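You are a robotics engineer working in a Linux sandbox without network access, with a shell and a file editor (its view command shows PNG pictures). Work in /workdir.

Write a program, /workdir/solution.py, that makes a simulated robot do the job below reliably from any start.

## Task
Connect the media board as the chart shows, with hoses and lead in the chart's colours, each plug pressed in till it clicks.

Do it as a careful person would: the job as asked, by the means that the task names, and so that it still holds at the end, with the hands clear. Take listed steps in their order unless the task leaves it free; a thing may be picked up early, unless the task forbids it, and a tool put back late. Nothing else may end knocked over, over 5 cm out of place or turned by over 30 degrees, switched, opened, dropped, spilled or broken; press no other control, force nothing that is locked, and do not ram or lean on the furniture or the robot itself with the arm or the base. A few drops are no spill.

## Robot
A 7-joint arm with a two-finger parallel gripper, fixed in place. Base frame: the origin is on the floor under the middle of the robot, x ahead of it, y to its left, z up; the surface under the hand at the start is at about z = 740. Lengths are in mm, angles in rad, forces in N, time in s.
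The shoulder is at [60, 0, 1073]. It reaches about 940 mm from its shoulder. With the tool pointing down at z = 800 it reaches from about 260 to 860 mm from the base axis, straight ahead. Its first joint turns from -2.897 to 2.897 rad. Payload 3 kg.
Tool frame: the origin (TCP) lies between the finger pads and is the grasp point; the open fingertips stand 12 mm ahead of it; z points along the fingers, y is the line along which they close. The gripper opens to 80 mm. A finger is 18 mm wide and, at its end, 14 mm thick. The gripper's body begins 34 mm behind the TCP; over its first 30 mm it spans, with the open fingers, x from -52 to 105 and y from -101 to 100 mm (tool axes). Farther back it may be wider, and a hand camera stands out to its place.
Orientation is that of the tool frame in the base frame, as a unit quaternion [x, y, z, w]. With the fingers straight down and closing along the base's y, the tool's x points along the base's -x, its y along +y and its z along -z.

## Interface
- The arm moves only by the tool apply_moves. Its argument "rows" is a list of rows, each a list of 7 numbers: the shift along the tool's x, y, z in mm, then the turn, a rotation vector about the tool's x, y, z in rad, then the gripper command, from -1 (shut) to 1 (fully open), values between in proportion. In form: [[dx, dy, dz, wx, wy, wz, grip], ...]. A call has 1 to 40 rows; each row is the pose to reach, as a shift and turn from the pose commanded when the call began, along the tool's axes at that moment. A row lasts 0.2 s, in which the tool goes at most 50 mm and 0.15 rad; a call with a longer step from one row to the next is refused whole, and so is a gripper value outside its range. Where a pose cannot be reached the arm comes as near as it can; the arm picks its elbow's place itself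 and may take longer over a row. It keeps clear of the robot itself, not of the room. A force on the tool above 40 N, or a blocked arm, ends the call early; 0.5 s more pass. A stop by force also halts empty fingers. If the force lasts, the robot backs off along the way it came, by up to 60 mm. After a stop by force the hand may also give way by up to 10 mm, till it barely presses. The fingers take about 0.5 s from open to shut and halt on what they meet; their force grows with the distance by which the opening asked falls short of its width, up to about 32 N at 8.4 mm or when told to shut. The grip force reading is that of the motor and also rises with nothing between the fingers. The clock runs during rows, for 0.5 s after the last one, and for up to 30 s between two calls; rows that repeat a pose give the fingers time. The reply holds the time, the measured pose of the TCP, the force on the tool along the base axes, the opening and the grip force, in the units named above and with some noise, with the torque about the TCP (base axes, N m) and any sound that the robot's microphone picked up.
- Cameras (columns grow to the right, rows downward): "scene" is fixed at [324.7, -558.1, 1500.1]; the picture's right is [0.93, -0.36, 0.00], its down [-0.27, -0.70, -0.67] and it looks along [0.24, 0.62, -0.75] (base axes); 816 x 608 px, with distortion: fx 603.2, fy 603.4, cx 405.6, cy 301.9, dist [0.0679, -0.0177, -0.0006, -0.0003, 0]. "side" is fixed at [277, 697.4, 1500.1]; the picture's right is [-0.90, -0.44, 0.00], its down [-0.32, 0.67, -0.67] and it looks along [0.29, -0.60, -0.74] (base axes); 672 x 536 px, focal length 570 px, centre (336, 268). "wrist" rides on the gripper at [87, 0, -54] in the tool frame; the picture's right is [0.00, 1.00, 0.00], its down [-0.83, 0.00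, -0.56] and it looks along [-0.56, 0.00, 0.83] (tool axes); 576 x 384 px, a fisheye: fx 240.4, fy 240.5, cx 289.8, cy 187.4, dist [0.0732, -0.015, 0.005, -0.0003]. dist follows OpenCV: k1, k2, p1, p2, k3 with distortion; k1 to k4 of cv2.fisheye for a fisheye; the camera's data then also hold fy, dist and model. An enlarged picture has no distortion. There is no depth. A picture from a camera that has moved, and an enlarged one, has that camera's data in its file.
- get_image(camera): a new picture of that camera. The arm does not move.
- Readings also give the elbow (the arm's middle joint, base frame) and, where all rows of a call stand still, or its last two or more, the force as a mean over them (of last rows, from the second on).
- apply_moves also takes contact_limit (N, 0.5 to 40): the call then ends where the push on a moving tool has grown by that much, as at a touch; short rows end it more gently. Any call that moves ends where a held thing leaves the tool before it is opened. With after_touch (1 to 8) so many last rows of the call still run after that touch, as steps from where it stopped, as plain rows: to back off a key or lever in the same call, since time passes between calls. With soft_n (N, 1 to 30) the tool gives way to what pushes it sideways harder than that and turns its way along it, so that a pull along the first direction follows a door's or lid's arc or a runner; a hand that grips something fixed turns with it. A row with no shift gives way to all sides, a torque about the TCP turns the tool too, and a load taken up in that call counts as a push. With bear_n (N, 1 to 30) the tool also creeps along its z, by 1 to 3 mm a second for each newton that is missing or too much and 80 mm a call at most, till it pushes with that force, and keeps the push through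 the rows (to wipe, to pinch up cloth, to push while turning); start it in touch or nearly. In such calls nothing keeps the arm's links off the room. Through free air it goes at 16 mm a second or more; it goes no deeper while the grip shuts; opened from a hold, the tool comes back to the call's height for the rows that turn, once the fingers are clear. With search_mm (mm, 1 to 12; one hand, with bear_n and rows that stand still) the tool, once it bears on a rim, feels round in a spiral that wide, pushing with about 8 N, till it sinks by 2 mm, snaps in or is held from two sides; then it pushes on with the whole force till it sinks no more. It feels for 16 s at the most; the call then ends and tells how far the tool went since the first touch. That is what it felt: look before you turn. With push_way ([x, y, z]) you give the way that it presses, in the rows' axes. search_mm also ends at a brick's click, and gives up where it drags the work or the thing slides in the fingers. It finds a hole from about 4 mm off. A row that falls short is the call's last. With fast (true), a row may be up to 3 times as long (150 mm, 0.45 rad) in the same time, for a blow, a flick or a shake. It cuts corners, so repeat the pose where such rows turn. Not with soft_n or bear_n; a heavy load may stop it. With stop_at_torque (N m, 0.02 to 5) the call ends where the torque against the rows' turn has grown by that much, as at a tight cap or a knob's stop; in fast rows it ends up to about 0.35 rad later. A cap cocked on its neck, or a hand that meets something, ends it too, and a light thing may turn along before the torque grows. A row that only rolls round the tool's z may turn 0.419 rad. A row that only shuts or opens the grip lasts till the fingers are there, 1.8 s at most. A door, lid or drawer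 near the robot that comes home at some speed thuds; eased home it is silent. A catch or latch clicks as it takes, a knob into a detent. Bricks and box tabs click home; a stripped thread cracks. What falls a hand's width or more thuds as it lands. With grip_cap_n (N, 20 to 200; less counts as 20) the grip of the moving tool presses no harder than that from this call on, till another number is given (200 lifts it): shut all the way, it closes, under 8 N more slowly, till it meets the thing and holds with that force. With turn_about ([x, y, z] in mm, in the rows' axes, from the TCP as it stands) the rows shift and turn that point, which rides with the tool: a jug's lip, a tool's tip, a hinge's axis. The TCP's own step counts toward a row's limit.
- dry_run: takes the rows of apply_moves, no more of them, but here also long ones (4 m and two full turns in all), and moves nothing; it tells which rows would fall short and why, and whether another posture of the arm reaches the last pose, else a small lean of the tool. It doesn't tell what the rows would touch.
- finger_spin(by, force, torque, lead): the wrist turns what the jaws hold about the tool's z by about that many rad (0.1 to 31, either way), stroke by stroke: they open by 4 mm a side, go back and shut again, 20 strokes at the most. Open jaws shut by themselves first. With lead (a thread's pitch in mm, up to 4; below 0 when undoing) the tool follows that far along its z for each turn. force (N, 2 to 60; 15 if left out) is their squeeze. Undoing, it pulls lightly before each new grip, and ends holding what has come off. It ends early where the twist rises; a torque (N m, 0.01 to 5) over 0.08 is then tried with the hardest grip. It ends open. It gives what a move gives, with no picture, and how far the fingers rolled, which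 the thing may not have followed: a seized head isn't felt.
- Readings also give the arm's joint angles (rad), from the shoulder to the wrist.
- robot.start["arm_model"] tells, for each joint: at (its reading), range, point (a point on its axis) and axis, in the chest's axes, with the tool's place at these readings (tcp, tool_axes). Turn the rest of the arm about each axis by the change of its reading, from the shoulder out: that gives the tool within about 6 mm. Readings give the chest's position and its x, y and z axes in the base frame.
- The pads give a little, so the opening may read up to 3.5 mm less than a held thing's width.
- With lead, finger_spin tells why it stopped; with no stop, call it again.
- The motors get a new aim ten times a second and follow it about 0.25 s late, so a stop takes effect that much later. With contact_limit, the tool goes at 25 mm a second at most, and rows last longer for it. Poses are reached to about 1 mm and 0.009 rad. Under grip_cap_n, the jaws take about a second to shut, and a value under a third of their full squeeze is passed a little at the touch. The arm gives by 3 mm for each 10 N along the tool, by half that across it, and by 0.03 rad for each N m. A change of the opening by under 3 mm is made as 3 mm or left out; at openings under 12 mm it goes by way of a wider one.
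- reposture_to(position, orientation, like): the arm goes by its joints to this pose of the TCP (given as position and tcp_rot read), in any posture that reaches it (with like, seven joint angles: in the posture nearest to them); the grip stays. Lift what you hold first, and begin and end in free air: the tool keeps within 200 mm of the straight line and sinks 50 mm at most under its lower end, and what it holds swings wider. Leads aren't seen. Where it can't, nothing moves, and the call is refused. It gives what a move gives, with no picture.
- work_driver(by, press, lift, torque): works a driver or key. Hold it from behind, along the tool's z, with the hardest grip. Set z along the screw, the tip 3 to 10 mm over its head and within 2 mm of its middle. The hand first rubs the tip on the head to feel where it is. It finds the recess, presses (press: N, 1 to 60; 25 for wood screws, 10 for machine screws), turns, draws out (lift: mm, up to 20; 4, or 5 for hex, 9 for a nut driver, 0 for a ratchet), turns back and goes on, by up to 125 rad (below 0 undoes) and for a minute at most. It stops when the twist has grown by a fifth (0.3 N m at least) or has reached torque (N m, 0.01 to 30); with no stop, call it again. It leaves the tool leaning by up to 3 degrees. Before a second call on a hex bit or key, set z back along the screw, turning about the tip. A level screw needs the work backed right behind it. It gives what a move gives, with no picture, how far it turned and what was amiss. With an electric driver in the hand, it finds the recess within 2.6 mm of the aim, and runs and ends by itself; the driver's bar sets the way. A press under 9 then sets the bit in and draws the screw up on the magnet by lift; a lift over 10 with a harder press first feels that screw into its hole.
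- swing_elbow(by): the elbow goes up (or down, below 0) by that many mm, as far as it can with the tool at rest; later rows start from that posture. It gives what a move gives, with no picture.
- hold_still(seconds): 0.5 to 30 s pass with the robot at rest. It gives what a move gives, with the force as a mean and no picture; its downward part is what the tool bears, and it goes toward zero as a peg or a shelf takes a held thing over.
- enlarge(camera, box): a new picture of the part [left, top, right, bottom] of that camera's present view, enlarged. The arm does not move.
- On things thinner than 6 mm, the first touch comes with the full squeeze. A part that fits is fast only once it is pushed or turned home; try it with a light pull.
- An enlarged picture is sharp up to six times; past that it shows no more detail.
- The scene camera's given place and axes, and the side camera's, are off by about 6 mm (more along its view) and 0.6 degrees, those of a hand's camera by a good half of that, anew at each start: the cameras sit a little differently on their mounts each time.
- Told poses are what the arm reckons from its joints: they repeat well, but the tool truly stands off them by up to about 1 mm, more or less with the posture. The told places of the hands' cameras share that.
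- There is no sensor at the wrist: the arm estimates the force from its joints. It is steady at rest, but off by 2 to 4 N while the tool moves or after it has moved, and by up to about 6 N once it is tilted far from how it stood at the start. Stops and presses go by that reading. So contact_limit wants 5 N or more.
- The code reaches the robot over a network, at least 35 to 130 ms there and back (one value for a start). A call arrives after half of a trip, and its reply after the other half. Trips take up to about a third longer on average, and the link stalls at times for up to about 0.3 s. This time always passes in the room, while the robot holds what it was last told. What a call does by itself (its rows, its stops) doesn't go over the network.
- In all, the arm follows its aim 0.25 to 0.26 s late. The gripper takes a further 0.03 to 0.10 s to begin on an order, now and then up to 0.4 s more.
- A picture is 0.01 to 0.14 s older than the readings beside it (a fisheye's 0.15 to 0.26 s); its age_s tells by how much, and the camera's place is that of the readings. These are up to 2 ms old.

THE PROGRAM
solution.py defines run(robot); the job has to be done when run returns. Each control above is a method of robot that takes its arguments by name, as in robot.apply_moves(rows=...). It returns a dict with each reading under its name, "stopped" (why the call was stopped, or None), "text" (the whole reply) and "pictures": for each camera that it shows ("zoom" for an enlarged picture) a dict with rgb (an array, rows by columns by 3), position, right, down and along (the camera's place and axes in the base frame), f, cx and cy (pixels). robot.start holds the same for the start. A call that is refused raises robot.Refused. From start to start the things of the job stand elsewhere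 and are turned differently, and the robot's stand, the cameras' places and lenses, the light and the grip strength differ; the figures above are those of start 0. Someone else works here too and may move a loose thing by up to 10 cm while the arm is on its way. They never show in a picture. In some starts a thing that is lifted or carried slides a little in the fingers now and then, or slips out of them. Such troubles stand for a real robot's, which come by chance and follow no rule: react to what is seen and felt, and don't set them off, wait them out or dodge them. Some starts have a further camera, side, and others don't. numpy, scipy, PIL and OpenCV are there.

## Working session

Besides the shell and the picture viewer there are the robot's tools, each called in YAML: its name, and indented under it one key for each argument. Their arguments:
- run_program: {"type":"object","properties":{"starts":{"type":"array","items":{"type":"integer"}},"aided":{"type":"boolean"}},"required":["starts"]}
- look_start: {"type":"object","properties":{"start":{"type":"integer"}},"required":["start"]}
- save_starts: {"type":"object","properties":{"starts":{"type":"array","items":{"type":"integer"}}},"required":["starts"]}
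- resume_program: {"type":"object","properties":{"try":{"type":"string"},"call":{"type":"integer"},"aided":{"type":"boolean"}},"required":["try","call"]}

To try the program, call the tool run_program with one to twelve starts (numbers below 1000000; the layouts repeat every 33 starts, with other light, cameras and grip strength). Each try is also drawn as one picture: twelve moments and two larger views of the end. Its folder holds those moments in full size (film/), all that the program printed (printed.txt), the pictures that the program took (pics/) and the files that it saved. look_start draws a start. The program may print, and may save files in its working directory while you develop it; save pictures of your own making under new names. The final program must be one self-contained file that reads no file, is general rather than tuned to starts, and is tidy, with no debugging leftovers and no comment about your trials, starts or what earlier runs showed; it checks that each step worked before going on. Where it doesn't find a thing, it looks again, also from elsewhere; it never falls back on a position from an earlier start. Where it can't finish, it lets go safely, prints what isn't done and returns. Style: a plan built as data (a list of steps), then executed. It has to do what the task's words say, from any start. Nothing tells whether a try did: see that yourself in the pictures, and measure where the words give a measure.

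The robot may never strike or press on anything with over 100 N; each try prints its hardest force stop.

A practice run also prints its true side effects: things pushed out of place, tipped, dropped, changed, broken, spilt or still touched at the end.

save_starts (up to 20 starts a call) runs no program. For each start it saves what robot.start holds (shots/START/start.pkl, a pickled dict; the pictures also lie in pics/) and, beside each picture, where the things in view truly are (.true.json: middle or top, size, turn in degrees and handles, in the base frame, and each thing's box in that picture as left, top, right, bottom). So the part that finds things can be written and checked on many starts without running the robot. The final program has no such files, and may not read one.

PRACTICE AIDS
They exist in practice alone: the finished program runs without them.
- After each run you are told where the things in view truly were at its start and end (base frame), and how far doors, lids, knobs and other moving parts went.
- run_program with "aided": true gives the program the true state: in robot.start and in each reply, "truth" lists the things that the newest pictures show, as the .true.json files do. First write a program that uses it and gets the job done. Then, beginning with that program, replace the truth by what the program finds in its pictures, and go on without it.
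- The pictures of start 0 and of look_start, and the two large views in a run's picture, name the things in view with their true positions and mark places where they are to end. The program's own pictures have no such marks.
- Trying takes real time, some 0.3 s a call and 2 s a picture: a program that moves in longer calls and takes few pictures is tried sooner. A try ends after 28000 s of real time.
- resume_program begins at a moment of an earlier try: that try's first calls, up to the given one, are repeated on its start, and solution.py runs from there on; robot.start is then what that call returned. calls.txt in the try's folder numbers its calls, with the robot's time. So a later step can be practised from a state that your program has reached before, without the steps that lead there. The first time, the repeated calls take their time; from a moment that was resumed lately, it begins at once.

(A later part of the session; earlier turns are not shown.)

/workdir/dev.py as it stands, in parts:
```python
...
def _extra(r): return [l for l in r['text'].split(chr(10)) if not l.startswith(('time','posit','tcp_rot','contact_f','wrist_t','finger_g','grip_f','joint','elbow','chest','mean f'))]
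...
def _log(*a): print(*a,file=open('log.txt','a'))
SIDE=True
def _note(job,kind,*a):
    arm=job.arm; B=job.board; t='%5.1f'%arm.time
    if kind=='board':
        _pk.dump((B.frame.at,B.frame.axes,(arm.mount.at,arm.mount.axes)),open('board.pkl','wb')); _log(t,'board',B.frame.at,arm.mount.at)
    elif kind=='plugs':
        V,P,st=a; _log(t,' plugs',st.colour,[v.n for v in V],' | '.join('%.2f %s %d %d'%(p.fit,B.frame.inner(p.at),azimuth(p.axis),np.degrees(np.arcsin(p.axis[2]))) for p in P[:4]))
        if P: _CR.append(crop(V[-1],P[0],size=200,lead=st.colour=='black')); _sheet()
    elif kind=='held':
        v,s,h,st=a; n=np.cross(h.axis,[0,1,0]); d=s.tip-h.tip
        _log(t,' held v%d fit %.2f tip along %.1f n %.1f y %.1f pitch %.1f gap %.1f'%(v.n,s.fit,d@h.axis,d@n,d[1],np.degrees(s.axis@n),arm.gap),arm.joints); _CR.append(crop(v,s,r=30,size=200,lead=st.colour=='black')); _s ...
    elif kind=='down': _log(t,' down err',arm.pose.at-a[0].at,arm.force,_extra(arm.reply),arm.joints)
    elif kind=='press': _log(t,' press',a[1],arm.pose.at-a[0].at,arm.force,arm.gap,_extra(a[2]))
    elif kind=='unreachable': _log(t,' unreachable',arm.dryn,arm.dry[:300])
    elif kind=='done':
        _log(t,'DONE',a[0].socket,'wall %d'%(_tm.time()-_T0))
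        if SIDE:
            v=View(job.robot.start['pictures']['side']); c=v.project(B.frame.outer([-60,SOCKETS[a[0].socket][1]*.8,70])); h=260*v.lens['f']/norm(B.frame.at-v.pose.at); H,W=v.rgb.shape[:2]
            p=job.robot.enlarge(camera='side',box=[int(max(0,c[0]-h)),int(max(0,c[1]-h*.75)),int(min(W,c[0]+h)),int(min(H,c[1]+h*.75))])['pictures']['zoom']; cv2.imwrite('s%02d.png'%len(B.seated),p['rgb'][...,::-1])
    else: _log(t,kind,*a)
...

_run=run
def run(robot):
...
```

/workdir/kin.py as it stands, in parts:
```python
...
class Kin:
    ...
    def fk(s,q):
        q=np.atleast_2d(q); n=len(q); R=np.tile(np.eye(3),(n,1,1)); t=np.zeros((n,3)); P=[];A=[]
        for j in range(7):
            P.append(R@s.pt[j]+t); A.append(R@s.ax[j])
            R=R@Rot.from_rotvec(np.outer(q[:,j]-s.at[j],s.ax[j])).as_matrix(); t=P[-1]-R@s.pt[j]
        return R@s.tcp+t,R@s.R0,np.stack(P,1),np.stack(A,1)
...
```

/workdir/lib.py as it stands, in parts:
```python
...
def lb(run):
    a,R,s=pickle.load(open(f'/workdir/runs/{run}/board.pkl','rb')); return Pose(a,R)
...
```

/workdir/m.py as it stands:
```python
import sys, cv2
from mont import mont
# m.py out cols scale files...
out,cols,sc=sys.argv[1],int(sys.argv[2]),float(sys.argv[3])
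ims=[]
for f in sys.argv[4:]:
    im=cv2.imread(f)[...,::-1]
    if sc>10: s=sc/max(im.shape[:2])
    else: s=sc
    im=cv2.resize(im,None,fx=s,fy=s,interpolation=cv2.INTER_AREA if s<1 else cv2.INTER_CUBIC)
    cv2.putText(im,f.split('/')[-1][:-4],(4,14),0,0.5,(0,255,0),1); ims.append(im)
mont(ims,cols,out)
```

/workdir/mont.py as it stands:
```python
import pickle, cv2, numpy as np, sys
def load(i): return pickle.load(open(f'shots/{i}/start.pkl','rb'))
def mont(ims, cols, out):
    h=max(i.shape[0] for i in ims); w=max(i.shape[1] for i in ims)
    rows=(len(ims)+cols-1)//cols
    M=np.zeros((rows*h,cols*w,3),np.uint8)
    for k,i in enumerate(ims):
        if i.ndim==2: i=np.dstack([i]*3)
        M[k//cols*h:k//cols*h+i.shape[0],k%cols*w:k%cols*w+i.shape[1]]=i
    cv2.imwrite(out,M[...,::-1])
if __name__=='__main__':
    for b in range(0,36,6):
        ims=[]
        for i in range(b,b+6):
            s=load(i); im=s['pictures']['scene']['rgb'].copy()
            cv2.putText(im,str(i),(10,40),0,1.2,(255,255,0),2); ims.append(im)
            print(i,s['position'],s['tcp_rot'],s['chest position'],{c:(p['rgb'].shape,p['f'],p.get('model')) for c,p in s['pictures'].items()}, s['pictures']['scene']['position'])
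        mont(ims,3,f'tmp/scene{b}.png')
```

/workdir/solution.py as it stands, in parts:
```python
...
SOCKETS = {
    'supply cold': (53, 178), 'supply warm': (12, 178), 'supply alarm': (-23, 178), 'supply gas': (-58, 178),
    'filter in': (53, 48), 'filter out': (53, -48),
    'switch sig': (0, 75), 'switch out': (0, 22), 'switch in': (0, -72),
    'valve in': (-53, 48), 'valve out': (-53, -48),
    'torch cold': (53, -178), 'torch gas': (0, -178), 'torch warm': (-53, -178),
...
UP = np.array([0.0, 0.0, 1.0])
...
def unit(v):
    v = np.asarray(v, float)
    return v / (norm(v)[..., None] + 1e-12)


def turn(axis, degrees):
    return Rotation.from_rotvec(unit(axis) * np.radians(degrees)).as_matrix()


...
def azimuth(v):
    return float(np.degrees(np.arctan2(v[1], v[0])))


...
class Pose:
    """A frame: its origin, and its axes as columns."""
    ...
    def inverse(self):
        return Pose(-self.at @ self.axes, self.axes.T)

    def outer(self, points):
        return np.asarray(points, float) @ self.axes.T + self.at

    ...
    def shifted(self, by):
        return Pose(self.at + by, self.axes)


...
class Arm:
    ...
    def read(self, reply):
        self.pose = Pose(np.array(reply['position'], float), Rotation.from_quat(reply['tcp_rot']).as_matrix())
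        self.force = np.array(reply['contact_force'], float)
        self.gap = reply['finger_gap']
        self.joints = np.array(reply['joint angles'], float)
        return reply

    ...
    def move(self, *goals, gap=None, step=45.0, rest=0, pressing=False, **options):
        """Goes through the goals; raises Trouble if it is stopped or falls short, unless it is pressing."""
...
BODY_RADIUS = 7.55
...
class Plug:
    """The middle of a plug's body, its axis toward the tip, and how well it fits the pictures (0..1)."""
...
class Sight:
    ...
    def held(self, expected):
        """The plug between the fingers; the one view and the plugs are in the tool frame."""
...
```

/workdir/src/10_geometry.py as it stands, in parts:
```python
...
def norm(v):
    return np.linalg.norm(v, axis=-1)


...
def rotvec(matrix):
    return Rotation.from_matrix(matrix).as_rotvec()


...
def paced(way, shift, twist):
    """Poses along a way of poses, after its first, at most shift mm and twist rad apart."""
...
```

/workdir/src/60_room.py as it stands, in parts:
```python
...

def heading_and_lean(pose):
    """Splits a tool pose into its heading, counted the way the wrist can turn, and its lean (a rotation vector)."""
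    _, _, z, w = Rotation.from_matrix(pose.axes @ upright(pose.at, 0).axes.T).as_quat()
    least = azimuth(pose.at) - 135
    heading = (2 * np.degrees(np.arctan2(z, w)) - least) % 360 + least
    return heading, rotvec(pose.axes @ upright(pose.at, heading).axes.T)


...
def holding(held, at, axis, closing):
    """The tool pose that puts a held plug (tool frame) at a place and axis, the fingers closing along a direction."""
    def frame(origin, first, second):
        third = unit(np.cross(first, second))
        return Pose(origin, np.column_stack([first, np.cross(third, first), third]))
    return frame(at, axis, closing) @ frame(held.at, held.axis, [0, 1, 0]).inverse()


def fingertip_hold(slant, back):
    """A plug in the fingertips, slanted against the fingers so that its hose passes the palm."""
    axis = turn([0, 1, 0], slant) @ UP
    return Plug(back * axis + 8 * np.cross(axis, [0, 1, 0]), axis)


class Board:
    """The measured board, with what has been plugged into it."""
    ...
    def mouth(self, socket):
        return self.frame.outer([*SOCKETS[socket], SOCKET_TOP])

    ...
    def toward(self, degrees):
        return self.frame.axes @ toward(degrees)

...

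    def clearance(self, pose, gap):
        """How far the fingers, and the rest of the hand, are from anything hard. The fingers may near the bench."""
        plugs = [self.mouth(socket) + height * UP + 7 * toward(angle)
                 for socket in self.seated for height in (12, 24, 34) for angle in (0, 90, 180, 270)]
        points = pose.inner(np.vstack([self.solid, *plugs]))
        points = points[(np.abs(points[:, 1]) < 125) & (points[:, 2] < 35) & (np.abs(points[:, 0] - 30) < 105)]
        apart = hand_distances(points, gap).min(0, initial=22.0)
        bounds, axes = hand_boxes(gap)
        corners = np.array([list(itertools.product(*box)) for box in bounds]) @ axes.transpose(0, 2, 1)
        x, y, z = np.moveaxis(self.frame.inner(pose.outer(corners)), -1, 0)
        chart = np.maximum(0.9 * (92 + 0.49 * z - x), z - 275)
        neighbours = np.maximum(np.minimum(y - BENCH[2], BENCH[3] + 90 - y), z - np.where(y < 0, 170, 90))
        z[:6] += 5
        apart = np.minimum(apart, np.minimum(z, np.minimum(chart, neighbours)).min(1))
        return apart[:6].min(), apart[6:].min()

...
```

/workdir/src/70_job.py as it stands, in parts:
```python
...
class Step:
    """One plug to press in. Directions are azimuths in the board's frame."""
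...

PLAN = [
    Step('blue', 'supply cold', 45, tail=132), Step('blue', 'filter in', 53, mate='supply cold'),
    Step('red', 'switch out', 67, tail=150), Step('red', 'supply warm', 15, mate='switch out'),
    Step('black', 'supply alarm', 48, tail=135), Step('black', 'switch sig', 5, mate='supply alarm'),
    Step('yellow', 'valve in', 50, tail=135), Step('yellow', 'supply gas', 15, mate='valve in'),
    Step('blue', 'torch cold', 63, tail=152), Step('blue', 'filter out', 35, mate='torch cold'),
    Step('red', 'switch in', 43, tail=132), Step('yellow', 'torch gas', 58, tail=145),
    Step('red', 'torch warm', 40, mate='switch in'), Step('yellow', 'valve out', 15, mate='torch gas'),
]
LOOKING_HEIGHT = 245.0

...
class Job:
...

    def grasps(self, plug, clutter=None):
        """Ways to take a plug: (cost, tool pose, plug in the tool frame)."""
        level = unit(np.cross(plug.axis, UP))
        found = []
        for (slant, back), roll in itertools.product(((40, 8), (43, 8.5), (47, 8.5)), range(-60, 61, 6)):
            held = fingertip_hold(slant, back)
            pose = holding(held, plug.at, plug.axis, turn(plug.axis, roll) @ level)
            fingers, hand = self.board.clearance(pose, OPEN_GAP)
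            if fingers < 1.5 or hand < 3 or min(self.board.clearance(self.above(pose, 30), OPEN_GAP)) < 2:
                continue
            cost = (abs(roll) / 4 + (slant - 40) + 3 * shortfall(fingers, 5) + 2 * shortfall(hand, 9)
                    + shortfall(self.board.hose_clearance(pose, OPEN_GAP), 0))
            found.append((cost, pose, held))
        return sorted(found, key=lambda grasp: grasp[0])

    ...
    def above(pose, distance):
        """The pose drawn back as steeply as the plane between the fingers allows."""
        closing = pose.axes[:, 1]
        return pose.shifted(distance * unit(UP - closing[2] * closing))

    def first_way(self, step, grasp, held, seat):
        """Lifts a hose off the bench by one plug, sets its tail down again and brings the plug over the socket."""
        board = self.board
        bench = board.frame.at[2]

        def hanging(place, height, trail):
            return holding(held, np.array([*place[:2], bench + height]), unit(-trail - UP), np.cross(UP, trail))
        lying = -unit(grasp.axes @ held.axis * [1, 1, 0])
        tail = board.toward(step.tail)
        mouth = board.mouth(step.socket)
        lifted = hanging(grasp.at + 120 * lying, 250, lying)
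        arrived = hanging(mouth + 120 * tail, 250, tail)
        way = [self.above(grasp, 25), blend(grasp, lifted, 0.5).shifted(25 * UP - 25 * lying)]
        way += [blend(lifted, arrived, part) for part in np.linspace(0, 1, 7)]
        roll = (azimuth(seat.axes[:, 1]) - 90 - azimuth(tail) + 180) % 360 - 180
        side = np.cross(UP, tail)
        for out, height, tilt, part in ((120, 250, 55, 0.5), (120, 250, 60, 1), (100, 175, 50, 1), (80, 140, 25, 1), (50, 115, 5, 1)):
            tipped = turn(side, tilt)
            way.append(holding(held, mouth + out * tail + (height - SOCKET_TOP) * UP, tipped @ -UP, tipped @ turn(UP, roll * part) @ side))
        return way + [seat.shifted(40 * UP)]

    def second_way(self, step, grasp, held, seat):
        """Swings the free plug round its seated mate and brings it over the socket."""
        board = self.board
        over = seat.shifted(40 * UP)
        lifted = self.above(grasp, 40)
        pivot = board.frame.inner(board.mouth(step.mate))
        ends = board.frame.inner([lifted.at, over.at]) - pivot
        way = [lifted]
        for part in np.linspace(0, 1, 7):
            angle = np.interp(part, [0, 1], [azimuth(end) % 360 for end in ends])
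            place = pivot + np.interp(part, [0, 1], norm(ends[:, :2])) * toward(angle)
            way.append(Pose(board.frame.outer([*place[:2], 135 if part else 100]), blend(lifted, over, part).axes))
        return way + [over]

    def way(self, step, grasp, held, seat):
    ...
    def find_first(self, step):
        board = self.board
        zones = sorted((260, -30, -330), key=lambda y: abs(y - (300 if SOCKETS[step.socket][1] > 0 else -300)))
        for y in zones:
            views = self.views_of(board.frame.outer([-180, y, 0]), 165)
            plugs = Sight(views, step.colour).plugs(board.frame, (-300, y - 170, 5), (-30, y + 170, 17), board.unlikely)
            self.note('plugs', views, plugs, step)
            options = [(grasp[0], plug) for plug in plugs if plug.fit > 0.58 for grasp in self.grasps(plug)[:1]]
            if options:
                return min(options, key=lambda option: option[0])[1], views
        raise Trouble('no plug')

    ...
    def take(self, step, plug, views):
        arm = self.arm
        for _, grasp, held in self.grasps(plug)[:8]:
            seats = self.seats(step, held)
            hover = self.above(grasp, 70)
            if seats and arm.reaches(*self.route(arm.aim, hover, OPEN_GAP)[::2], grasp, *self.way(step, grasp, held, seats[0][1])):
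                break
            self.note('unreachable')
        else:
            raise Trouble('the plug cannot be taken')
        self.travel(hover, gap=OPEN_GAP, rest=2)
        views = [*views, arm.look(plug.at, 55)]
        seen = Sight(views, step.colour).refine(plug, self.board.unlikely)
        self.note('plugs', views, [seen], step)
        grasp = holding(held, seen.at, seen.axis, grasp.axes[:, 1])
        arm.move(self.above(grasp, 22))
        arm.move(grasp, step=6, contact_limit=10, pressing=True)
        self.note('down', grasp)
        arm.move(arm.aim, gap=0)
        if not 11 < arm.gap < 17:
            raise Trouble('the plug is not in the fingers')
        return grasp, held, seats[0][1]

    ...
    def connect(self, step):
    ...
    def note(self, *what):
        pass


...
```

```bash
cd /workdir && cat runs/019_start0/log.txt; python3 m.py tmp/a.png 5 340 runs/019_start0/w*.png
```

```text
0 lifted 41.0 az -91 r 149 [-116.1   33.6   61.8] -92.0 10 [0.1 0.2 0.2 2.  1.  0.9 1.2]
1 turned 47.7 az 53 r 125 [-143.8  199.6   56.8] 56.0 5 [ 0.2  0.4  0.4  1.7 -0.5  1.9 -0.4]
2 roll 40 tilt 85 51.6 az 60 r 133 [-152.8  214.6   63.8] 97.0 6 [ 0.3  0.3  0.4  1.9 -0.8  1.7  0.2]
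3 roll 75 tilt 70 55.3 az 58 r 147 [-143.8  224.6   88.8] 130.0 9 [ 0.4  0.2  0.4  2.1 -1.   1.7  0.9]
4 roll 90 tilt 50 58.8 az 57 r 149 [-137.8  224.6  113.8] 143.0 9 [ 0.4  0.2  0.4  2.1 -1.   1.6  1.3]
5 roll 90 tilt 25 62.2 az 56 r 141 [-141.8  216.6  139.8] 139.0 10 [ 0.3 -0.1  0.3  2.3 -0.9  1.1  1.5]
6 roll 90 tilt 0 65.7 az 51 r 126 [-140.8  197.6  154.8] 131.0 10 [ 0.3 -0.2  0.2  2.5 -1.   0.7  1.8]
7 wait 70.4 az 51 r 123 [-142.8  195.6  148.8] 130.0 10 [ 0.3 -0.2  0.2  2.5 -1.   0.7  1.8]
8 h53 76.4 az 133 r 121 [-182.9  167.7   87.8] -148.0 10 [-0.4  0.5  0.5  1.8 -2.4 -0.5  1.6]
Traceback (most recent call last):
  File "solution.py", line 1012, in run
    try: _r2(robot)
         ~~~^^^^^^^
  File "solution.py", line 1006, in run
    arm.move(P(S+out*t+z*UP,53,tilt,160),step=15); show('z%d'%z)
    ~~~~~~~~^^^^^^^^^^^^^^^^^^^^^^^^^^^^^^^^^^^^^
  File "solution.py", line 214, in move
    raise Trouble(f'a move ended early ({fault})')
<run_path>.Trouble: a move ended early (out of reach)
```

View /workdir/tmp/a.png

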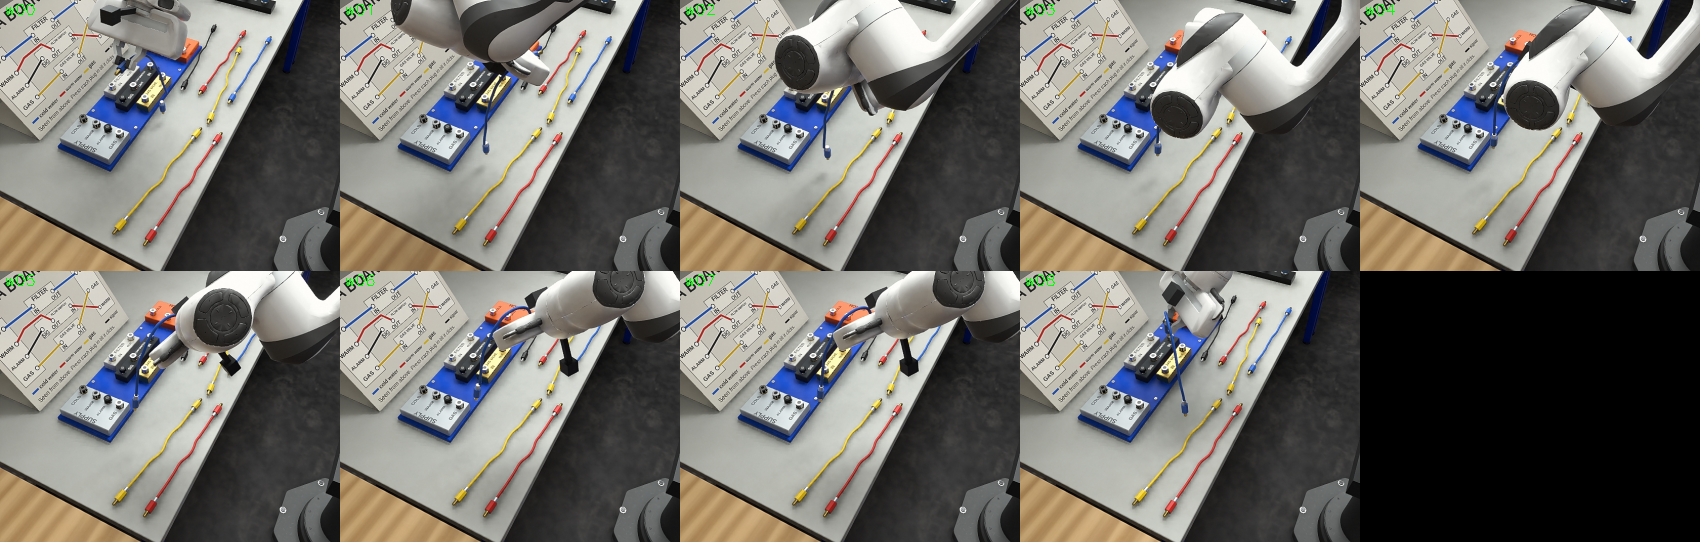

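```bash
cd /workdir && python3 - <<'EOF'
s=open('src/70_job.py').read()
old=s[s.index("    def first_way"):s.index("    def second_way")]
new='''    def first_way(self, step, grasp, held, seat):
        """Lifts a hose by one plug, bends it aside, and sets its tail down while the plug comes over the socket.

        A hose keeps the way that it was first bent. So the plug is rolled while it is still level, and only then
        set upright: the tail then hangs beside the hand and lands in front of the board.
        """
        board = self.board

        def leaning(at, heading, tilt=0, side=0):
            tipped = turn(toward(side + 90), tilt)
            return holding(held, at, tipped @ -UP, tipped @ toward(heading + 90))
        lying = wrist_heading(azimuth(-grasp.axes @ held.axis), grasp.at)
        tail = wrist_heading(azimuth(board.toward(step.tail)), seat.at)
        roll = np.clip(tail - heading_and_lean(seat)[0], -85, 85)
        station = board.frame.outer([-185, SOCKETS[step.socket][1] + 20, TURNING_HEIGHT])
        side = azimuth(station) + 70 * np.sign(roll)
        way = [self.above(grasp, 25)]
        for ahead, height in ((30, 110), (90, 200), (160, 290)):
            lifted = grasp.at + ahead * toward(lying) + height * UP
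            way.append(leaning(lifted, lying, 90, lying))
        for part in (0.25, 0.5, 0.75, 1):
            heading = lying + part * (side - lying)
            way.append(leaning(lifted + min(1, 2 * part) * (station - lifted), heading, 90, heading))
        way += [leaning(station, side - part * roll, tilt, side) for part, tilt in ((0.5, 85), (0.9, 70), (1.1, 50), (1.1, 10))]
        way += [leaning(station, heading - roll, 10, heading) for heading in np.linspace(side, tail, 3)[1:]]
        way += [leaning(board.mouth(step.socket) + out * toward(tail) + height * UP, tail - roll, tilt, tail)
                for out, height, tilt in ((75, 190, 10), (60, 120, 10), (30, 70, 5), (8, 42, 0))]
        return way + [seat.shifted(OVER * UP)]

'''
s=s.replace(old,new)
s=s.replace("LOOKING_HEIGHT = 245.0","LOOKING_HEIGHT, TURNING_HEIGHT = 245.0, 380.0\nOVER = 24.0")
s=s.replace("        return way + [over]\n","        return way + [over, seat.shifted(OVER * UP)]\n")
a=s.index("PLAN = ["); b=s.index("LOOKING_HEIGHT")
s=s[:a]+'''PLAN = [
    Step('blue', 'filter in', 53, tail=153), Step('blue', 'supply cold', -20, mate='filter in'),
    Step('red', 'switch out', 67, tail=145), Step('red', 'supply warm', -5, mate='switch out'),
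    Step('black', 'supply alarm', 48, tail=135), Step('black', 'switch sig', 5, mate='supply alarm'),
    Step('yellow', 'valve in', 45, tail=125), Step('yellow', 'supply gas', 0, mate='valve in'),
    Step('blue', 'torch cold', 63, tail=155), Step('blue', 'filter out', 25, mate='torch cold'),
    Step('yellow', 'torch gas', 58, tail=142), Step('red', 'switch in', 43, tail=132), 
    Step('red', 'torch warm', 40, mate='switch in'), Step('yellow', 'valve out', 15, mate='torch gas'),
]
'''+s[b:]
s=s.replace('''        arm.move(self.above(grasp, 22))
        arm.move(grasp, step=6, contact_limit=10, pressing=True)
''','''        arm.move(self.above(grasp, 22))
        arm.move(self.above(grasp, 3), step=6, contact_limit=10)
        arm.move(grasp, step=1.5, contact_limit=10, pressing=True)
''')
s=s.replace("        self.note('plugs', views, [seen], step)\n","        self.note('plugs', views, [seen], step)\n        seen = self.board.settled(seen)\n")
s=s.replace("for grasp in self.grasps(plug)[:1]]","for grasp in self.grasps(step, board.settled(plug))[:1]]")
s=s.replace("self.grasps(plug)[:8]","self.grasps(step, self.board.settled(plug))[:8]").replace("def grasps(self, plug, clutter=None)","def grasps(self, step, plug)")
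s=s.replace('''            found.append((cost, pose, held))
''','''            heading = wrist_heading(azimuth(-plug.axis), plug.at)
            if step.mate:
                pivot = self.board.mouth(step.mate)
                swing = azimuth(self.board.mouth(step.socket) - pivot) % 360 - azimuth(plug.at - pivot) % 360
                cost += 0.2 * abs(step.heading - heading + roll - 2 * swing)
            else:
                cost += 0.1 * abs(heading - 85)
            found.append((cost, pose, held))
''').replace("abs(roll) / 4 +","roll ** 2 / 400 +")
open('src/70_job.py','w').write(s)

s=open('src/60_room.py').read()
s=s.replace('''def heading_and_lean(pose):
    """Splits a tool pose into its heading, counted the way the wrist can turn, and its lean (a rotation vector)."""
''','''def wrist_heading(heading, place):
    """The heading, counted within the range through which the wrist can turn at this place."""
    least = azimuth(place) - 135
    return (heading - least) % 360 + least


def heading_and_lean(pose):
    """Splits a tool pose into its heading and its lean (a rotation vector)."""
''').replace('''    least = azimuth(pose.at) - 135
    heading = (2 * np.degrees(np.arctan2(z, w)) - least) % 360 + least
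''','''    heading = wrist_heading(2 * np.degrees(np.arctan2(z, w)), pose.at)
''').replace("back * axis + 8 * np.cross","back * axis + 9 * np.cross")
s=s.replace('''    def clearance(self''','''    def settled(self, plug):
        """The plug as seen; one that is nearly flat on the bench is taken to be just that."""
        height = plug.at[2] - self.frame.at[2]
        if height > 10 or abs(plug.axis[2]) > 0.15:
            return plug
        return Plug(plug.at + (BODY_RADIUS - height) * UP, unit(plug.axis * [1, 1, 0]), plug.fit)

    def clearance(self''')
open('src/60_room.py','w').write(s)

s=open('dev.py').read()
s=s.replace("_log(t,'DONE',a[0].socket,'wall %d'%(_tm.time()-_T0))","_log(t,'DONE',a[0].socket,'wall %d'%(_tm.time()-_T0),'call',_CALLS[0]); _pk.dump(_plain({k:v for k,v in vars(B).items() if k not in ('solid',)}),open('state%02d.pkl'%len(B.seated),'wb'))")
s=s.replace("if SIDE:","if SIDE and 'side' in job.robot.start['pictures']:")
s=s[:s.index("_run=run")]+'''
def _plain(o):
    if isinstance(o,Pose): return ('Pose',o.at,o.axes)
    if isinstance(o,Plug): return ('Plug',o.at,o.axis,o.fit)
    if isinstance(o,dict): return {k:_plain(v) for k,v in o.items()}
    if isinstance(o,list): return [_plain(v) for v in o]
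    return o
def _rich(o):
    if isinstance(o,tuple) and o and isinstance(o[0],str) and o[0] in ('Pose','Plug'): return {'Pose':Pose,'Plug':Plug}[o[0]](*o[1:])
    if isinstance(o,dict): return {k:_rich(v) for k,v in o.items()}
    if isinstance(o,list): return [_rich(v) for v in o]
    return o
_CALLS=[0]
class _Proxy:
    def __init__(s,r): s.r=r; s.start=dict(r.start); s.Refused=r.Refused
    def __getattr__(s,n):
        def f(**k):
            o=getattr(s.r,n)(**k); _CALLS[0]+=1
            if o.get('stopped') or 'thud' in o['text'] or 'out of reach' in o['text']: _log('   !!',o.get('time'),n,o.get('stopped'),_extra(o))
            return o
        return f
def _restore(robot,run,k):
    st=_pk.load(open('/workdir/runs/%s/start.pkl'%run,'rb')); robot.start['pictures']=st['pictures']; robot.start['arm_model']=st['arm_model']; _pk.dump(st,open('start.pkl','wb'))
    job=Job(robot); a=job.arm
    a.eye=Pose(np.array(st['position'],float),Rotation.from_quat(st['tcp_rot']).as_matrix()).inverse()@a.wrist.told
    at,R,(ma,mR)=_pk.load(open('/workdir/runs/%s/board.pkl'%run,'rb'))
    job.board=Board(Pose(at,R)); a.mount=Pose(ma,mR); a.grip=a.gap/40-1; job.note('board')
    if k: vars(job.board).update(_rich(_pk.load(open('/workdir/runs/%s/state%02d.pkl'%(run,k),'rb'))))
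    return job
_run=run; RESUME=None; UPTO=14
def run(robot):
    import traceback
    robot=_Proxy(robot); del PLAN[UPTO:]
    try:
        if RESUME:
            job=_restore(robot,*RESUME[:2]); _CALLS[0]=RESUME[2]
            for step in PLAN:
                if step.socket not in job.board.seated: job.connect(step)
        else:
            _pk.dump(robot.start,open('start.pkl','wb')); _run(robot)
    except Exception: _log(traceback.format_exc()[-700:])
'''
open('dev.py','w').write(s)
EOF
cat > b.sh <<'EOF'
#!/bin/sh
cd /workdir; cat src/*.py dev.py > solution.py; for l in "$@"; do echo "$l" >> solution.py; done; python3 -m py_compile solution.py
EOF
chmod +x b.sh; ./b.sh UPTO=6
```

```text
(no output)
```

run_program:
  starts: [0,13]

```text
start 0: the program ran to its end; ended at 98 s after 80 calls; force stops 0; side effects: none; picture: runs/020_start0/film.png
truly, at the start (base frame, mm): blue hose middle [487.0, -148.0, 744.0]; blue hose plug middle [492.0, 1.0, 747.0], turned 177.0 degrees; blue hose plug middle [482.0, -298.0, 747.0], turned 176.0 degrees; blue hose middle [633.0, 284.0, 744.0]; blue hose plug middle [637.0, 433.0, 747.0], turned 177.0 degrees; blue hose plug middle [629.0, 134.0, 747.0], turned 177.0 degrees; red hose middle [484.0, 300.0, 744.0]; red hose plug middle [497.0, 449.0, 747.0], turned 177.0 degrees; red hose plug middle [472.0, 151.0, 747.0], turned 176.0 degrees; red hose middle [576.0, -144.0, 744.0]; red hose plug middle [581.0, 6.0, 747.0], turned -180.0 degrees; red hose plug middle [571.0, -293.0, 747.0], turned 179.0 degrees; yellow hose middle [547.0, 308.0, 744.0]; yellow hose plug middle [567.0, 456.0, 747.0], turned 173.0 degrees; yellow hose plug middle [527.0, 160.0, 747.0], turned 172.0 degrees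; yellow hose middle [534.0, -55.0, 744.0]
truly, at the end (base frame, mm): blue hose middle [487.0, -148.0, 744.0]; blue hose plug middle [492.0, 1.0, 747.0], turned 177.0 degrees; blue hose plug middle [482.0, -298.0, 747.0], turned 176.0 degrees; blue hose middle [798.0, 206.0, 879.0]; blue hose plug middle [798.0, 138.0, 803.0], turned 53.0 degrees; blue hose plug middle [798.0, 268.0, 803.0], turned -161.0 degrees; red hose middle [484.0, 300.0, 744.0]; red hose plug middle [497.0, 449.0, 747.0], turned 177.0 degrees; red hose plug middle [472.0, 151.0, 747.0], turned 176.0 degrees; red hose middle [576.0, -144.0, 744.0]; red hose plug middle [581.0, 6.0, 747.0], turned -180.0 degrees; red hose plug middle [571.0, -293.0, 747.0], turned 179.0 degrees; yellow hose middle [547.0, 308.0, 744.0]; yellow hose plug middle [567.0, 456.0, 747.0], turned 173.0 degrees; yellow hose plug middle [527.0, 160.0, 747.0], turned 172.0 degrees; yellow hose middle [534.0, -55.0, 744.0]

start 13: the program ran to its end; ended at 102 s after 81 calls; force stops 0; side effects: none; picture: runs/020_start13/film.png
truly, at the start (base frame, mm): blue hose middle [539.0, -95.0, 744.0]; blue hose plug middle [541.0, 54.0, 747.0], turned 179.0 degrees; blue hose plug middle [538.0, -245.0, 747.0], turned 178.0 degrees; blue hose middle [653.0, 276.0, 744.0]; blue hose plug middle [634.0, 424.0, 747.0], turned -174.0 degrees; blue hose plug middle [671.0, 127.0, 747.0], turned -175.0 degrees; red hose middle [538.0, 296.0, 744.0]; red hose plug middle [530.0, 446.0, 747.0], turned -175.0 degrees; red hose plug middle [546.0, 147.0, 747.0], turned -176.0 degrees; red hose middle [639.0, -100.0, 744.0]; red hose plug middle [631.0, 49.0, 747.0], turned -175.0 degrees; red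 hose plug middle [647.0, -249.0, 747.0], turned -176.0 degrees; yellow hose middle [602.0, 290.0, 744.0]; yellow hose plug middle [597.0, 439.0, 747.0], turned -178.0 degrees; yellow hose plug middle [606.0, 141.0, 747.0], turned -178.0 degrees; yellow hose middle [592.0, -155.0, 744.0]
truly, at the end (base frame, mm): blue hose middle [539.0, -95.0, 744.0]; blue hose plug middle [541.0, 54.0, 747.0], turned 179.0 degrees; blue hose plug middle [538.0, -245.0, 747.0], turned 178.0 degrees; blue hose middle [848.0, 206.0, 879.0]; blue hose plug middle [848.0, 138.0, 803.0], turned 53.0 degrees; blue hose plug middle [848.0, 268.0, 803.0], turned -159.0 degrees; red hose middle [538.0, 296.0, 744.0]; red hose plug middle [530.0, 446.0, 747.0], turned -175.0 degrees; red hose plug middle [546.0, 147.0, 747.0], turned -176.0 degrees; red hose middle [639.0, -100.0, 744.0]; red hose plug middle [631.0, 49.0, 747.0], turned -175.0 degrees; red hose plug middle [647.0, -249.0, 747.0], turned -176.0 degrees; yellow hose middle [602.0, 290.0, 744.0]; yellow hose plug middle [597.0, 439.0, 747.0], turned -178.0 degrees; yellow hose plug middle [606.0, 141.0, 747.0], turned -178.0 degrees; yellow hose middle [592.0, -155.0, 744.0]
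```

```bash
cd /workdir && tail -n 70 runs/020_*/log.txt | cut -c1-260
```

```text
==> runs/020_start0/log.txt <==
 22.2 board [745.   90.8 739.9] [ 1.5 -0.8  5.1]
 28.1  plugs blue [7, 8] 0.69 [-108.   341.3    6.9] 87 0
 33.3  plugs blue [7, 8, 9] 0.73 [-107.5  341.8    6.2] 88 0
 36.9  down err [0.6 0.5 0.1] [ 2.2  1.3 -3.8] [] [0.3 0.9 0.3 1.6 1.2 0.5 1. ]
 56.0  held v10 fit 0.69 tip along -1.1 n -0.3 y 0.7 pitch 0.6 gap 13.9 [ 2.5 -1.1 -2.3  1.7 -0.2  0.2 -1. ]
 56.0 seat 53.055231742393005 [  0.    0.  -57.3] [5.4 2.8]
 59.4  press 7 [-0.2  0.  -3.8] [-3.   0.2  5.3] 13.9 []
 61.0  press 18 [-0.3 -0.2 -8.8] [-7.4  1.9 13.6] 13.9 []
 62.2  press 22 [ -0.1  -0.1 -13. ] [-7.1 -0.7 14.7] 13.9 ['heard: snap']
 63.4  held v11 fit 0.47 tip along -1.6 n 2.7 y -0.4 pitch 13.1 gap 13.9 [ 2.5 -1.1 -2.3  1.7 -0.2  0.2 -1. ]
 66.1 DONE filter in wall 80 call 44
 70.9  plugs blue [12, 13] 0.70 [-112.5  164.6   20.3] 153 -47 | 0.50 [-106.2  173.3    7.9] -171 -4 | 0.38 [-31.5  73.8  37.5] -145 2 | 0.34 [-76.8  77.8  20.4] -79 1
 73.8  plugs blue [12, 13, 14] 0.73 [-112.5  164.7   20.8] 153 -46
 77.6  down err [0.6 0.1 0.3] [ 0.7  0.5 -2.2] [] [ 2.7 -1.  -2.4  2.  -0.6  0.4  0.6]
 81.8  held v15 fit 0.68 tip along 0.6 n 0.6 y 0.2 pitch -4.6 gap 14.3 [ 2.9 -1.2 -2.1  1.5 -1.9  1.1  1.7]
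 81.8 seat -19.97736022842065 [ -2.3   0.9 -57.2] [8.  3.5]
 85.2  press 7 [ 0.3  0.4 -4. ] [-1.5 -1.5  3.3] 14.3 []
 86.8  press 18 [ 0.8  0.  -9.2] [-2.  -2.3 14.2] 13.9 []
 88.0  press 22 [  1.1  -0.1 -14. ] [-0.6 -2.2 12.4] 13.9 ['heard: snap']
 89.2  held v16 fit 0.46 tip along 1.5 n -10.3 y 0.5 pitch -12.8 gap 13.9 [ 2.8 -1.4 -2.   1.5 -2.1  1.1  1.7]
 91.8 DONE supply cold wall 114 call 67
 96.8  plugs red [17, 18] 0.71 [-249.   356.9    7.5] 84 -1
 96.8  unreachable 27 would fall short: row 6, 7, 8, 9 (row 6: joint 1, 7 at its end (1 is at the shoulder); short by 5.0 mm and 0.716 rad; another posture of the arm reaches the last pose)
 96.8  unreachable 27 would fall short: row 6, 7 (row 6: joint 1, 7 at its end (1 is at the shoulder); short by 4.0 mm and 0.489 rad; another posture of the arm reaches the last pose)
 96.8  unreachable 27 would fall short: row 6, 7, 8, 9, 10 (row 6: joint 1, 7 at its end (1 is at the shoulder); short by 6.0 mm and 0.89 rad; another posture of the arm reaches the last pose)
 96.8  unreachable 24 would fall short: row 4, 5, 6, 7 (row 4: joint 1, 7 at its end (1 is at the shoulder); short by 59.0 mm and 0.785 rad; another posture of the arm reaches the last pose)
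 96.8  unreachable 27 would fall short: row 6, 7, 8 (row 6: joint 1, 7 at its end (1 is at the shoulder); short by 5.0 mm and 0.75 rad; another posture of the arm reaches the last pose)
 96.8  unreachable 24 would fall short: row 3, 4, 5, 6, 7 (row 3: joint 1, 7 at its end (1 is at the shoulder); short by 3.0 mm and 0.035 rad; another posture of the arm reaches the last pose)
 96.8  unreachable 27 would fall short: row 6, 7, 8, 9 (row 6: joint 1, 7 at its end (1 is at the shoulder); short by 6.0 mm and 0.908 rad; another posture of the arm reaches the last pose)
 96.8  unreachable 24 would fall short: row 4 (row 4: joint 1, 7 at its end (1 is at the shoulder); short by 54.0 mm and 0.733 rad; another posture of the arm reaches the last pose)
Traceback (most recent call last):
  File "solution.py", line 1040, in run
    _pk.dump(robot.start,open('start.pkl','wb')); _run(robot)
                                                  ~~~~^^^^^^^
  File "solution.py", line 944, in run
    job.connect(step)
    ~~~~~~~~~~~^^^^^^
  File "solution.py", line 910, in connect
    grasp, held, seat = self.take(step, *(self.find_second(step) if step.mate else self.find_first(step)))
                        ~~~~~~~~~^^^^^^^^^^^^^^^^^^^^^^^^^^^^^^^^^^^^^^^^^^^^^^^^^^^^^^^^^^^^^^^^^^^^^^^^^
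  File "solution.py", line 867, in take
    raise Trouble('the plug cannot be taken')
<run_path>.Trouble: the plug cannot be taken


==> runs/020_start13/log.txt <==
 23.8 board [795.5  90.6 740.1] [ 1.1 -3.   3.4]
 29.7  plugs blue [7, 8] 0.67 [-161.5  332.1    7.4] 96 -1
 34.6  plugs blue [7, 8, 9] 0.70 [-160.7  332.6    6.3] 97 0
 38.3  down err [-0.2  0.3 -0.5] [1.3 1.4 2.1] [] [ 0.6  0.9 -0.1  1.6  1.4  0.9  0.9]
 57.0  held v10 fit 0.62 tip along -1.8 n -0.0 y 1.1 pitch 1.3 gap 13.8 [ 2.6 -1.2 -2.3  1.5 -0.2  0.3 -1. ]
 57.0 seat 52.992319101002636 [  0.    0.  -57.3] [4.6 3.2]
 60.6  press 7 [-0.4  0.2 -3.1] [-5.5  0.3  8.5] 13.8 []
 62.2  press 18 [-0.5 -0.  -8.1] [-8.4  0.4 18.9] 13.8 []
 63.4  press 22 [ -0.4   0.1 -12.3] [-8.6  1.3 17.6] 13.8 ['heard: snap']
 64.6  held v11 fit 0.44 tip along -1.2 n -0.0 y 0.3 pitch 6.7 gap 13.8 [ 2.6 -1.2 -2.3  1.5 -0.2  0.3 -1. ]
 67.3 DONE filter in wall 81 call 44
 72.2  plugs blue [12, 13] 0.71 [-112.1  167.9   20.3] 152 -45 | 0.50 [-106.   176.3    8.3] -173 -5 | 0.36 [-31.2  74.2  38.1] -145 1 | 0.33 [-78.1  73.5  30.7] -14 -39
 75.2  plugs blue [12, 13, 14] 0.74 [-112.3  168.1   20.8] 152 -45
 78.9  down err [0.3 0.  0.3] [0.1 1.2 1.4] [] [ 2.7 -1.1 -2.3  1.8 -0.6  0.5  0.5]
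 83.1  held v15 fit 0.67 tip along 0.2 n 1.5 y 0.2 pitch -1.6 gap 14.3 [ 2.9 -1.5 -1.8  1.2 -2.2  1.2  1.5]
 83.1 seat -20.00768089899738 [  0.   -0.  -57.3] [8.1 4. ]
 86.7  press 7 [-0.5 -0.5 -3.5] [-1.2 -2.4  6.6] 13.8 []
 88.3  press 18 [-0.3 -0.2 -7.7] [-0.7 -3.8 18. ] 14.0 []
 89.5  press 22 [-0.3 -0.2 -9. ] [-1.8 -5.  24.7] 14.0 []
 90.7  press 25 [  0.6  -0.3 -13. ] [-1.1 -2.7 20.5] 14.0 ['heard: snap']
 92.1  held v16 fit 0.46 tip along -1.0 n 1.1 y 0.1 pitch 5.0 gap 14.0 [ 2.8 -1.6 -1.9  1.2 -2.2  1.2  1.6]
 94.8 DONE supply cold wall 117 call 68
 99.9  plugs red [17, 18] 0.72 [-264.8  354.4    7.5] 92 -1
 99.9  unreachable 24 would fall short: row 12, 13, 14 (row 12: joint 1 at its end (1 is at the shoulder); short by 6.0 mm and 0.646 rad; another posture of the arm reaches the last pose)
 99.9  unreachable 24 would fall short: row 12, 13, 14 (row 12: joint 1 at its end (1 is at the shoulder); short by 5.0 mm and 0.768 rad; another posture of the arm reaches the last pose)
 99.9  unreachable 24 would fall short: row 5, 6, 12 (row 5: joint 1, 7 at its end (1 is at the shoulder); short by 35.0 mm and 0.0 rad; another posture of the arm reaches the last pose)
 99.9  unreachable 24 would fall short: row 12, 13, 14 (row 12: joint 1 at its end (1 is at the shoulder); short by 6.0 mm and 0.646 rad; another posture of the arm reaches the last pose)
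 99.9  unreachable 24 would fall short: row 12, 13, 14 (row 12: joint 1 at its end (1 is at the shoulder); short by 6.0 mm and 0.646 rad; another posture of the arm reaches the last pose)
 99.9  unreachable 24 would fall short: row 4, 5, 6, 12 (row 4: joint 1, 7 at its end (1 is at the shoulder); short by 5.0 mm and 0.052 rad; another posture of the arm reaches the last pose)
 99.9  unreachable 24 would fall short: row 12 (row 12: joint 1 at its end (1 is at the shoulder); short by 4.0 mm and 0.349 rad; another posture of the arm reaches the last pose)
 99.9  unreachable 24 would fall short: row 12, 13, 14 (row 12: joint 1 at its end (1 is at the shoulder); short by 5.0 mm and 0.768 rad; another posture of the arm reaches the last pose)
Traceback (most recent call last):
  File "solution.py", line 1040, in run
    _pk.dump(robot.start,open('start.pkl','wb')); _run(robot)
                                                  ~~~~^^^^^^^
  File "solution.py", line 944, in run
    job.connect(step)
    ~~~~~~~~~~~^^^^^^
  File "solution.py", line 910, in connect
    grasp, held, seat = self.take(step, *(self.find_second(step) if step.mate else self.find_first(step)))
                        ~~~~~~~~~^^^^^^^^^^^^^^^^^^^^^^^^^^^^^^^^^^^^^^^^^^^^^^^^^^^^^^^^^^^^^^^^^^^^^^^^^
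  File "solution.py", line 867, in take
    raise Trouble('the plug cannot be taken')
<run_path>.Trouble: the plug cannot be taken
```

```bash
cd /workdir && python3 m.py tmp/a.png 2 700 runs/020_start0/s0[12].png runs/020_start13/s02.png runs/020_start0/film/11*
```

```text
(no output)
```

View /workdir/tmp/a.png

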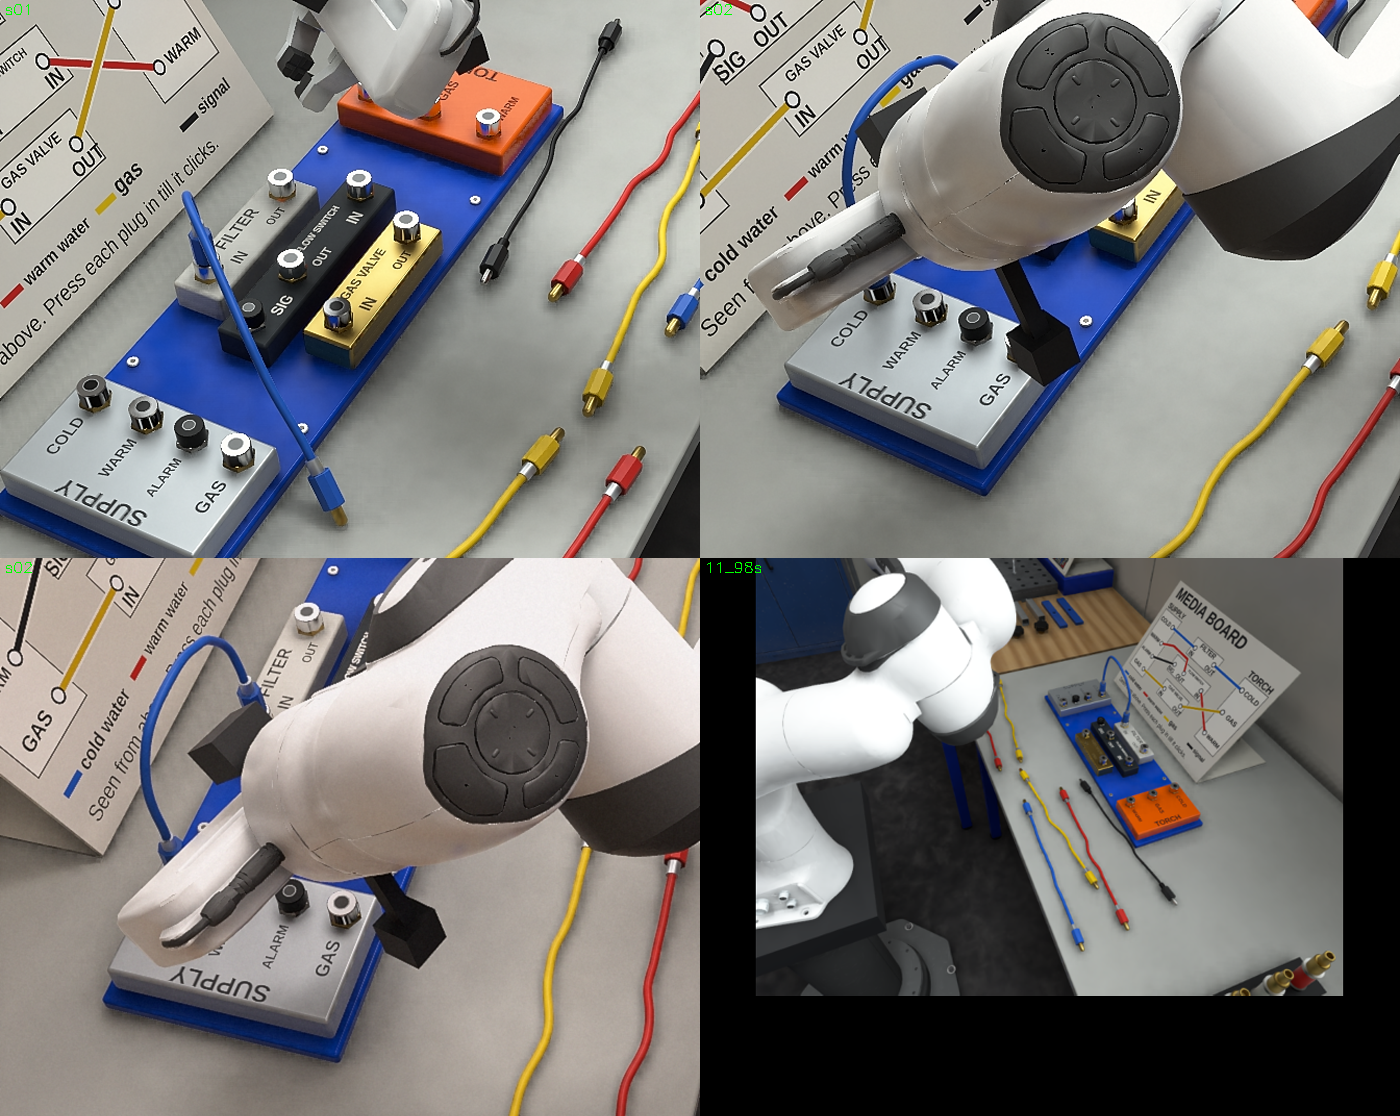

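```bash
cd /workdir && cat > emu.py <<'EOF'
from lib import *
from kin import Kin
K=Kin(load(0))
def follow(q,poses,L=1000,lam=1e-4,pull=0,q0=None):
    out=[]
    for p in poses:
        for _ in range(6):
            x,R,P,A=K.fk(q); e=np.r_[(p.at-x[0])/L,rotvec(p.axes@R[0].T)]
            J=np.concatenate([np.cross(A[0],x[0]-P[0])/L,A[0]],1).T
            Ji=J.T@np.linalg.inv(J@J.T+lam*np.eye(6)); dq=Ji@e
            if pull: dq+=pull*(np.eye(7)-Ji@J)@(q0-q)
            q=np.clip(q+dq*min(1,.3/(abs(dq).max()+1e-9)),K.lo,K.hi)
            if norm(e)<1e-3 and not pull: break
        out.append(np.r_[q,norm(e)])
    return np.array(out)
if __name__=='__main__':
    B=Board(lb('013_start0')); held=fingertip_hold(43,8.5)
    def P(p,h,tilt,az):
        T=turn(toward(az+90),tilt); return holding(held,B.frame.outer(p),T@-UP,T@toward(h+90))
    g=np.array([-107.6,341.8,6.7]); l=toward(-92); C=np.array([-220,100,290.]); A=60
    segs=[[P(g+30*UP,-92,90,-92),P(g+30*l+110*UP,-92,90,-92),P(g+90*l+200*UP,-92,90,-92),P(g+160*l+280*UP,-92,90,-92)],[P(C,-40,90,-40),P(C,A,90,A)]]+[[P(C,A-r,tl,A)] for r,tl in ((40,85),(75,70),(90,50),(90,25),(90,0))]+[[P([-100,80,230],53,0,0)]]
    for kw in [{},dict(pull=.002,q0=np.array([0,-.23,0,2.26,0,1.1,0]))]:
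        p=P(g,-92,90,-92); q=follow(np.array([0.3,1.,0.3,1.6,1.2,0.5,1.]),[p,p])[-1,:7]; print(kw)
        for s in segs:
            q=follow(q,paced([p,*s],20,.07),**kw)[-1,:7]; p=s[-1]; print(q.round(1))
EOF
python3 emu.py; grep -o '\[[^[]*\]$' runs/019_start0/log.txt | head -9
```

```text
{}
[0.1 0.2 0.2 2.  1.  0.9 1.2]
[ 0.2  0.4  0.4  1.7 -0.5  1.9 -0.4]
[ 0.3  0.3  0.4  1.9 -0.8  1.7  0.2]
[ 0.4  0.2  0.4  2.1 -1.   1.7  0.9]
[ 0.4  0.2  0.4  2.1 -1.   1.6  1.3]
[ 0.3 -0.1  0.3  2.3 -0.9  1.1  1.5]
[ 0.3 -0.2  0.2  2.5 -1.   0.7  1.8]
[-0.5  0.6  0.7  1.8 -2.6 -0.5  1.8]
{'pull': 0.002, 'q0': array([ 0.  , -0.23,  0.  ,  2.26,  0.  ,  1.1 ,  0.  ])}
[0.1 0.2 0.2 2.  1.  0.9 1.2]
[ 0.2  0.4  0.4  1.7 -0.5  1.9 -0.4]
[ 0.4  0.2  0.3  1.9 -0.8  1.7  0.2]
[ 0.5  0.2  0.3  2.1 -1.   1.7  0.9]
[ 0.5  0.2  0.3  2.1 -1.   1.5  1.3]
[ 0.4 -0.1  0.2  2.3 -0.9  1.2  1.5]
[ 0.3 -0.2  0.2  2.5 -1.   0.7  1.8]
[-0.5  0.5  0.5  1.8 -2.5 -0.5  1.6]
[0.1 0.2 0.2 2.  1.  0.9 1.2]
[ 0.2  0.4  0.4  1.7 -0.5  1.9 -0.4]
[ 0.3  0.3  0.4  1.9 -0.8  1.7  0.2]
[ 0.4  0.2  0.4  2.1 -1.   1.7  0.9]
[ 0.4  0.2  0.4  2.1 -1.   1.6  1.3]
[ 0.3 -0.1  0.3  2.3 -0.9  1.1  1.5]
[ 0.3 -0.2  0.2  2.5 -1.   0.7  1.8]
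[ 0.3 -0.2  0.2  2.5 -1.   0.7  1.8]
[-0.4  0.5  0.5  1.8 -2.4 -0.5  1.6]
```

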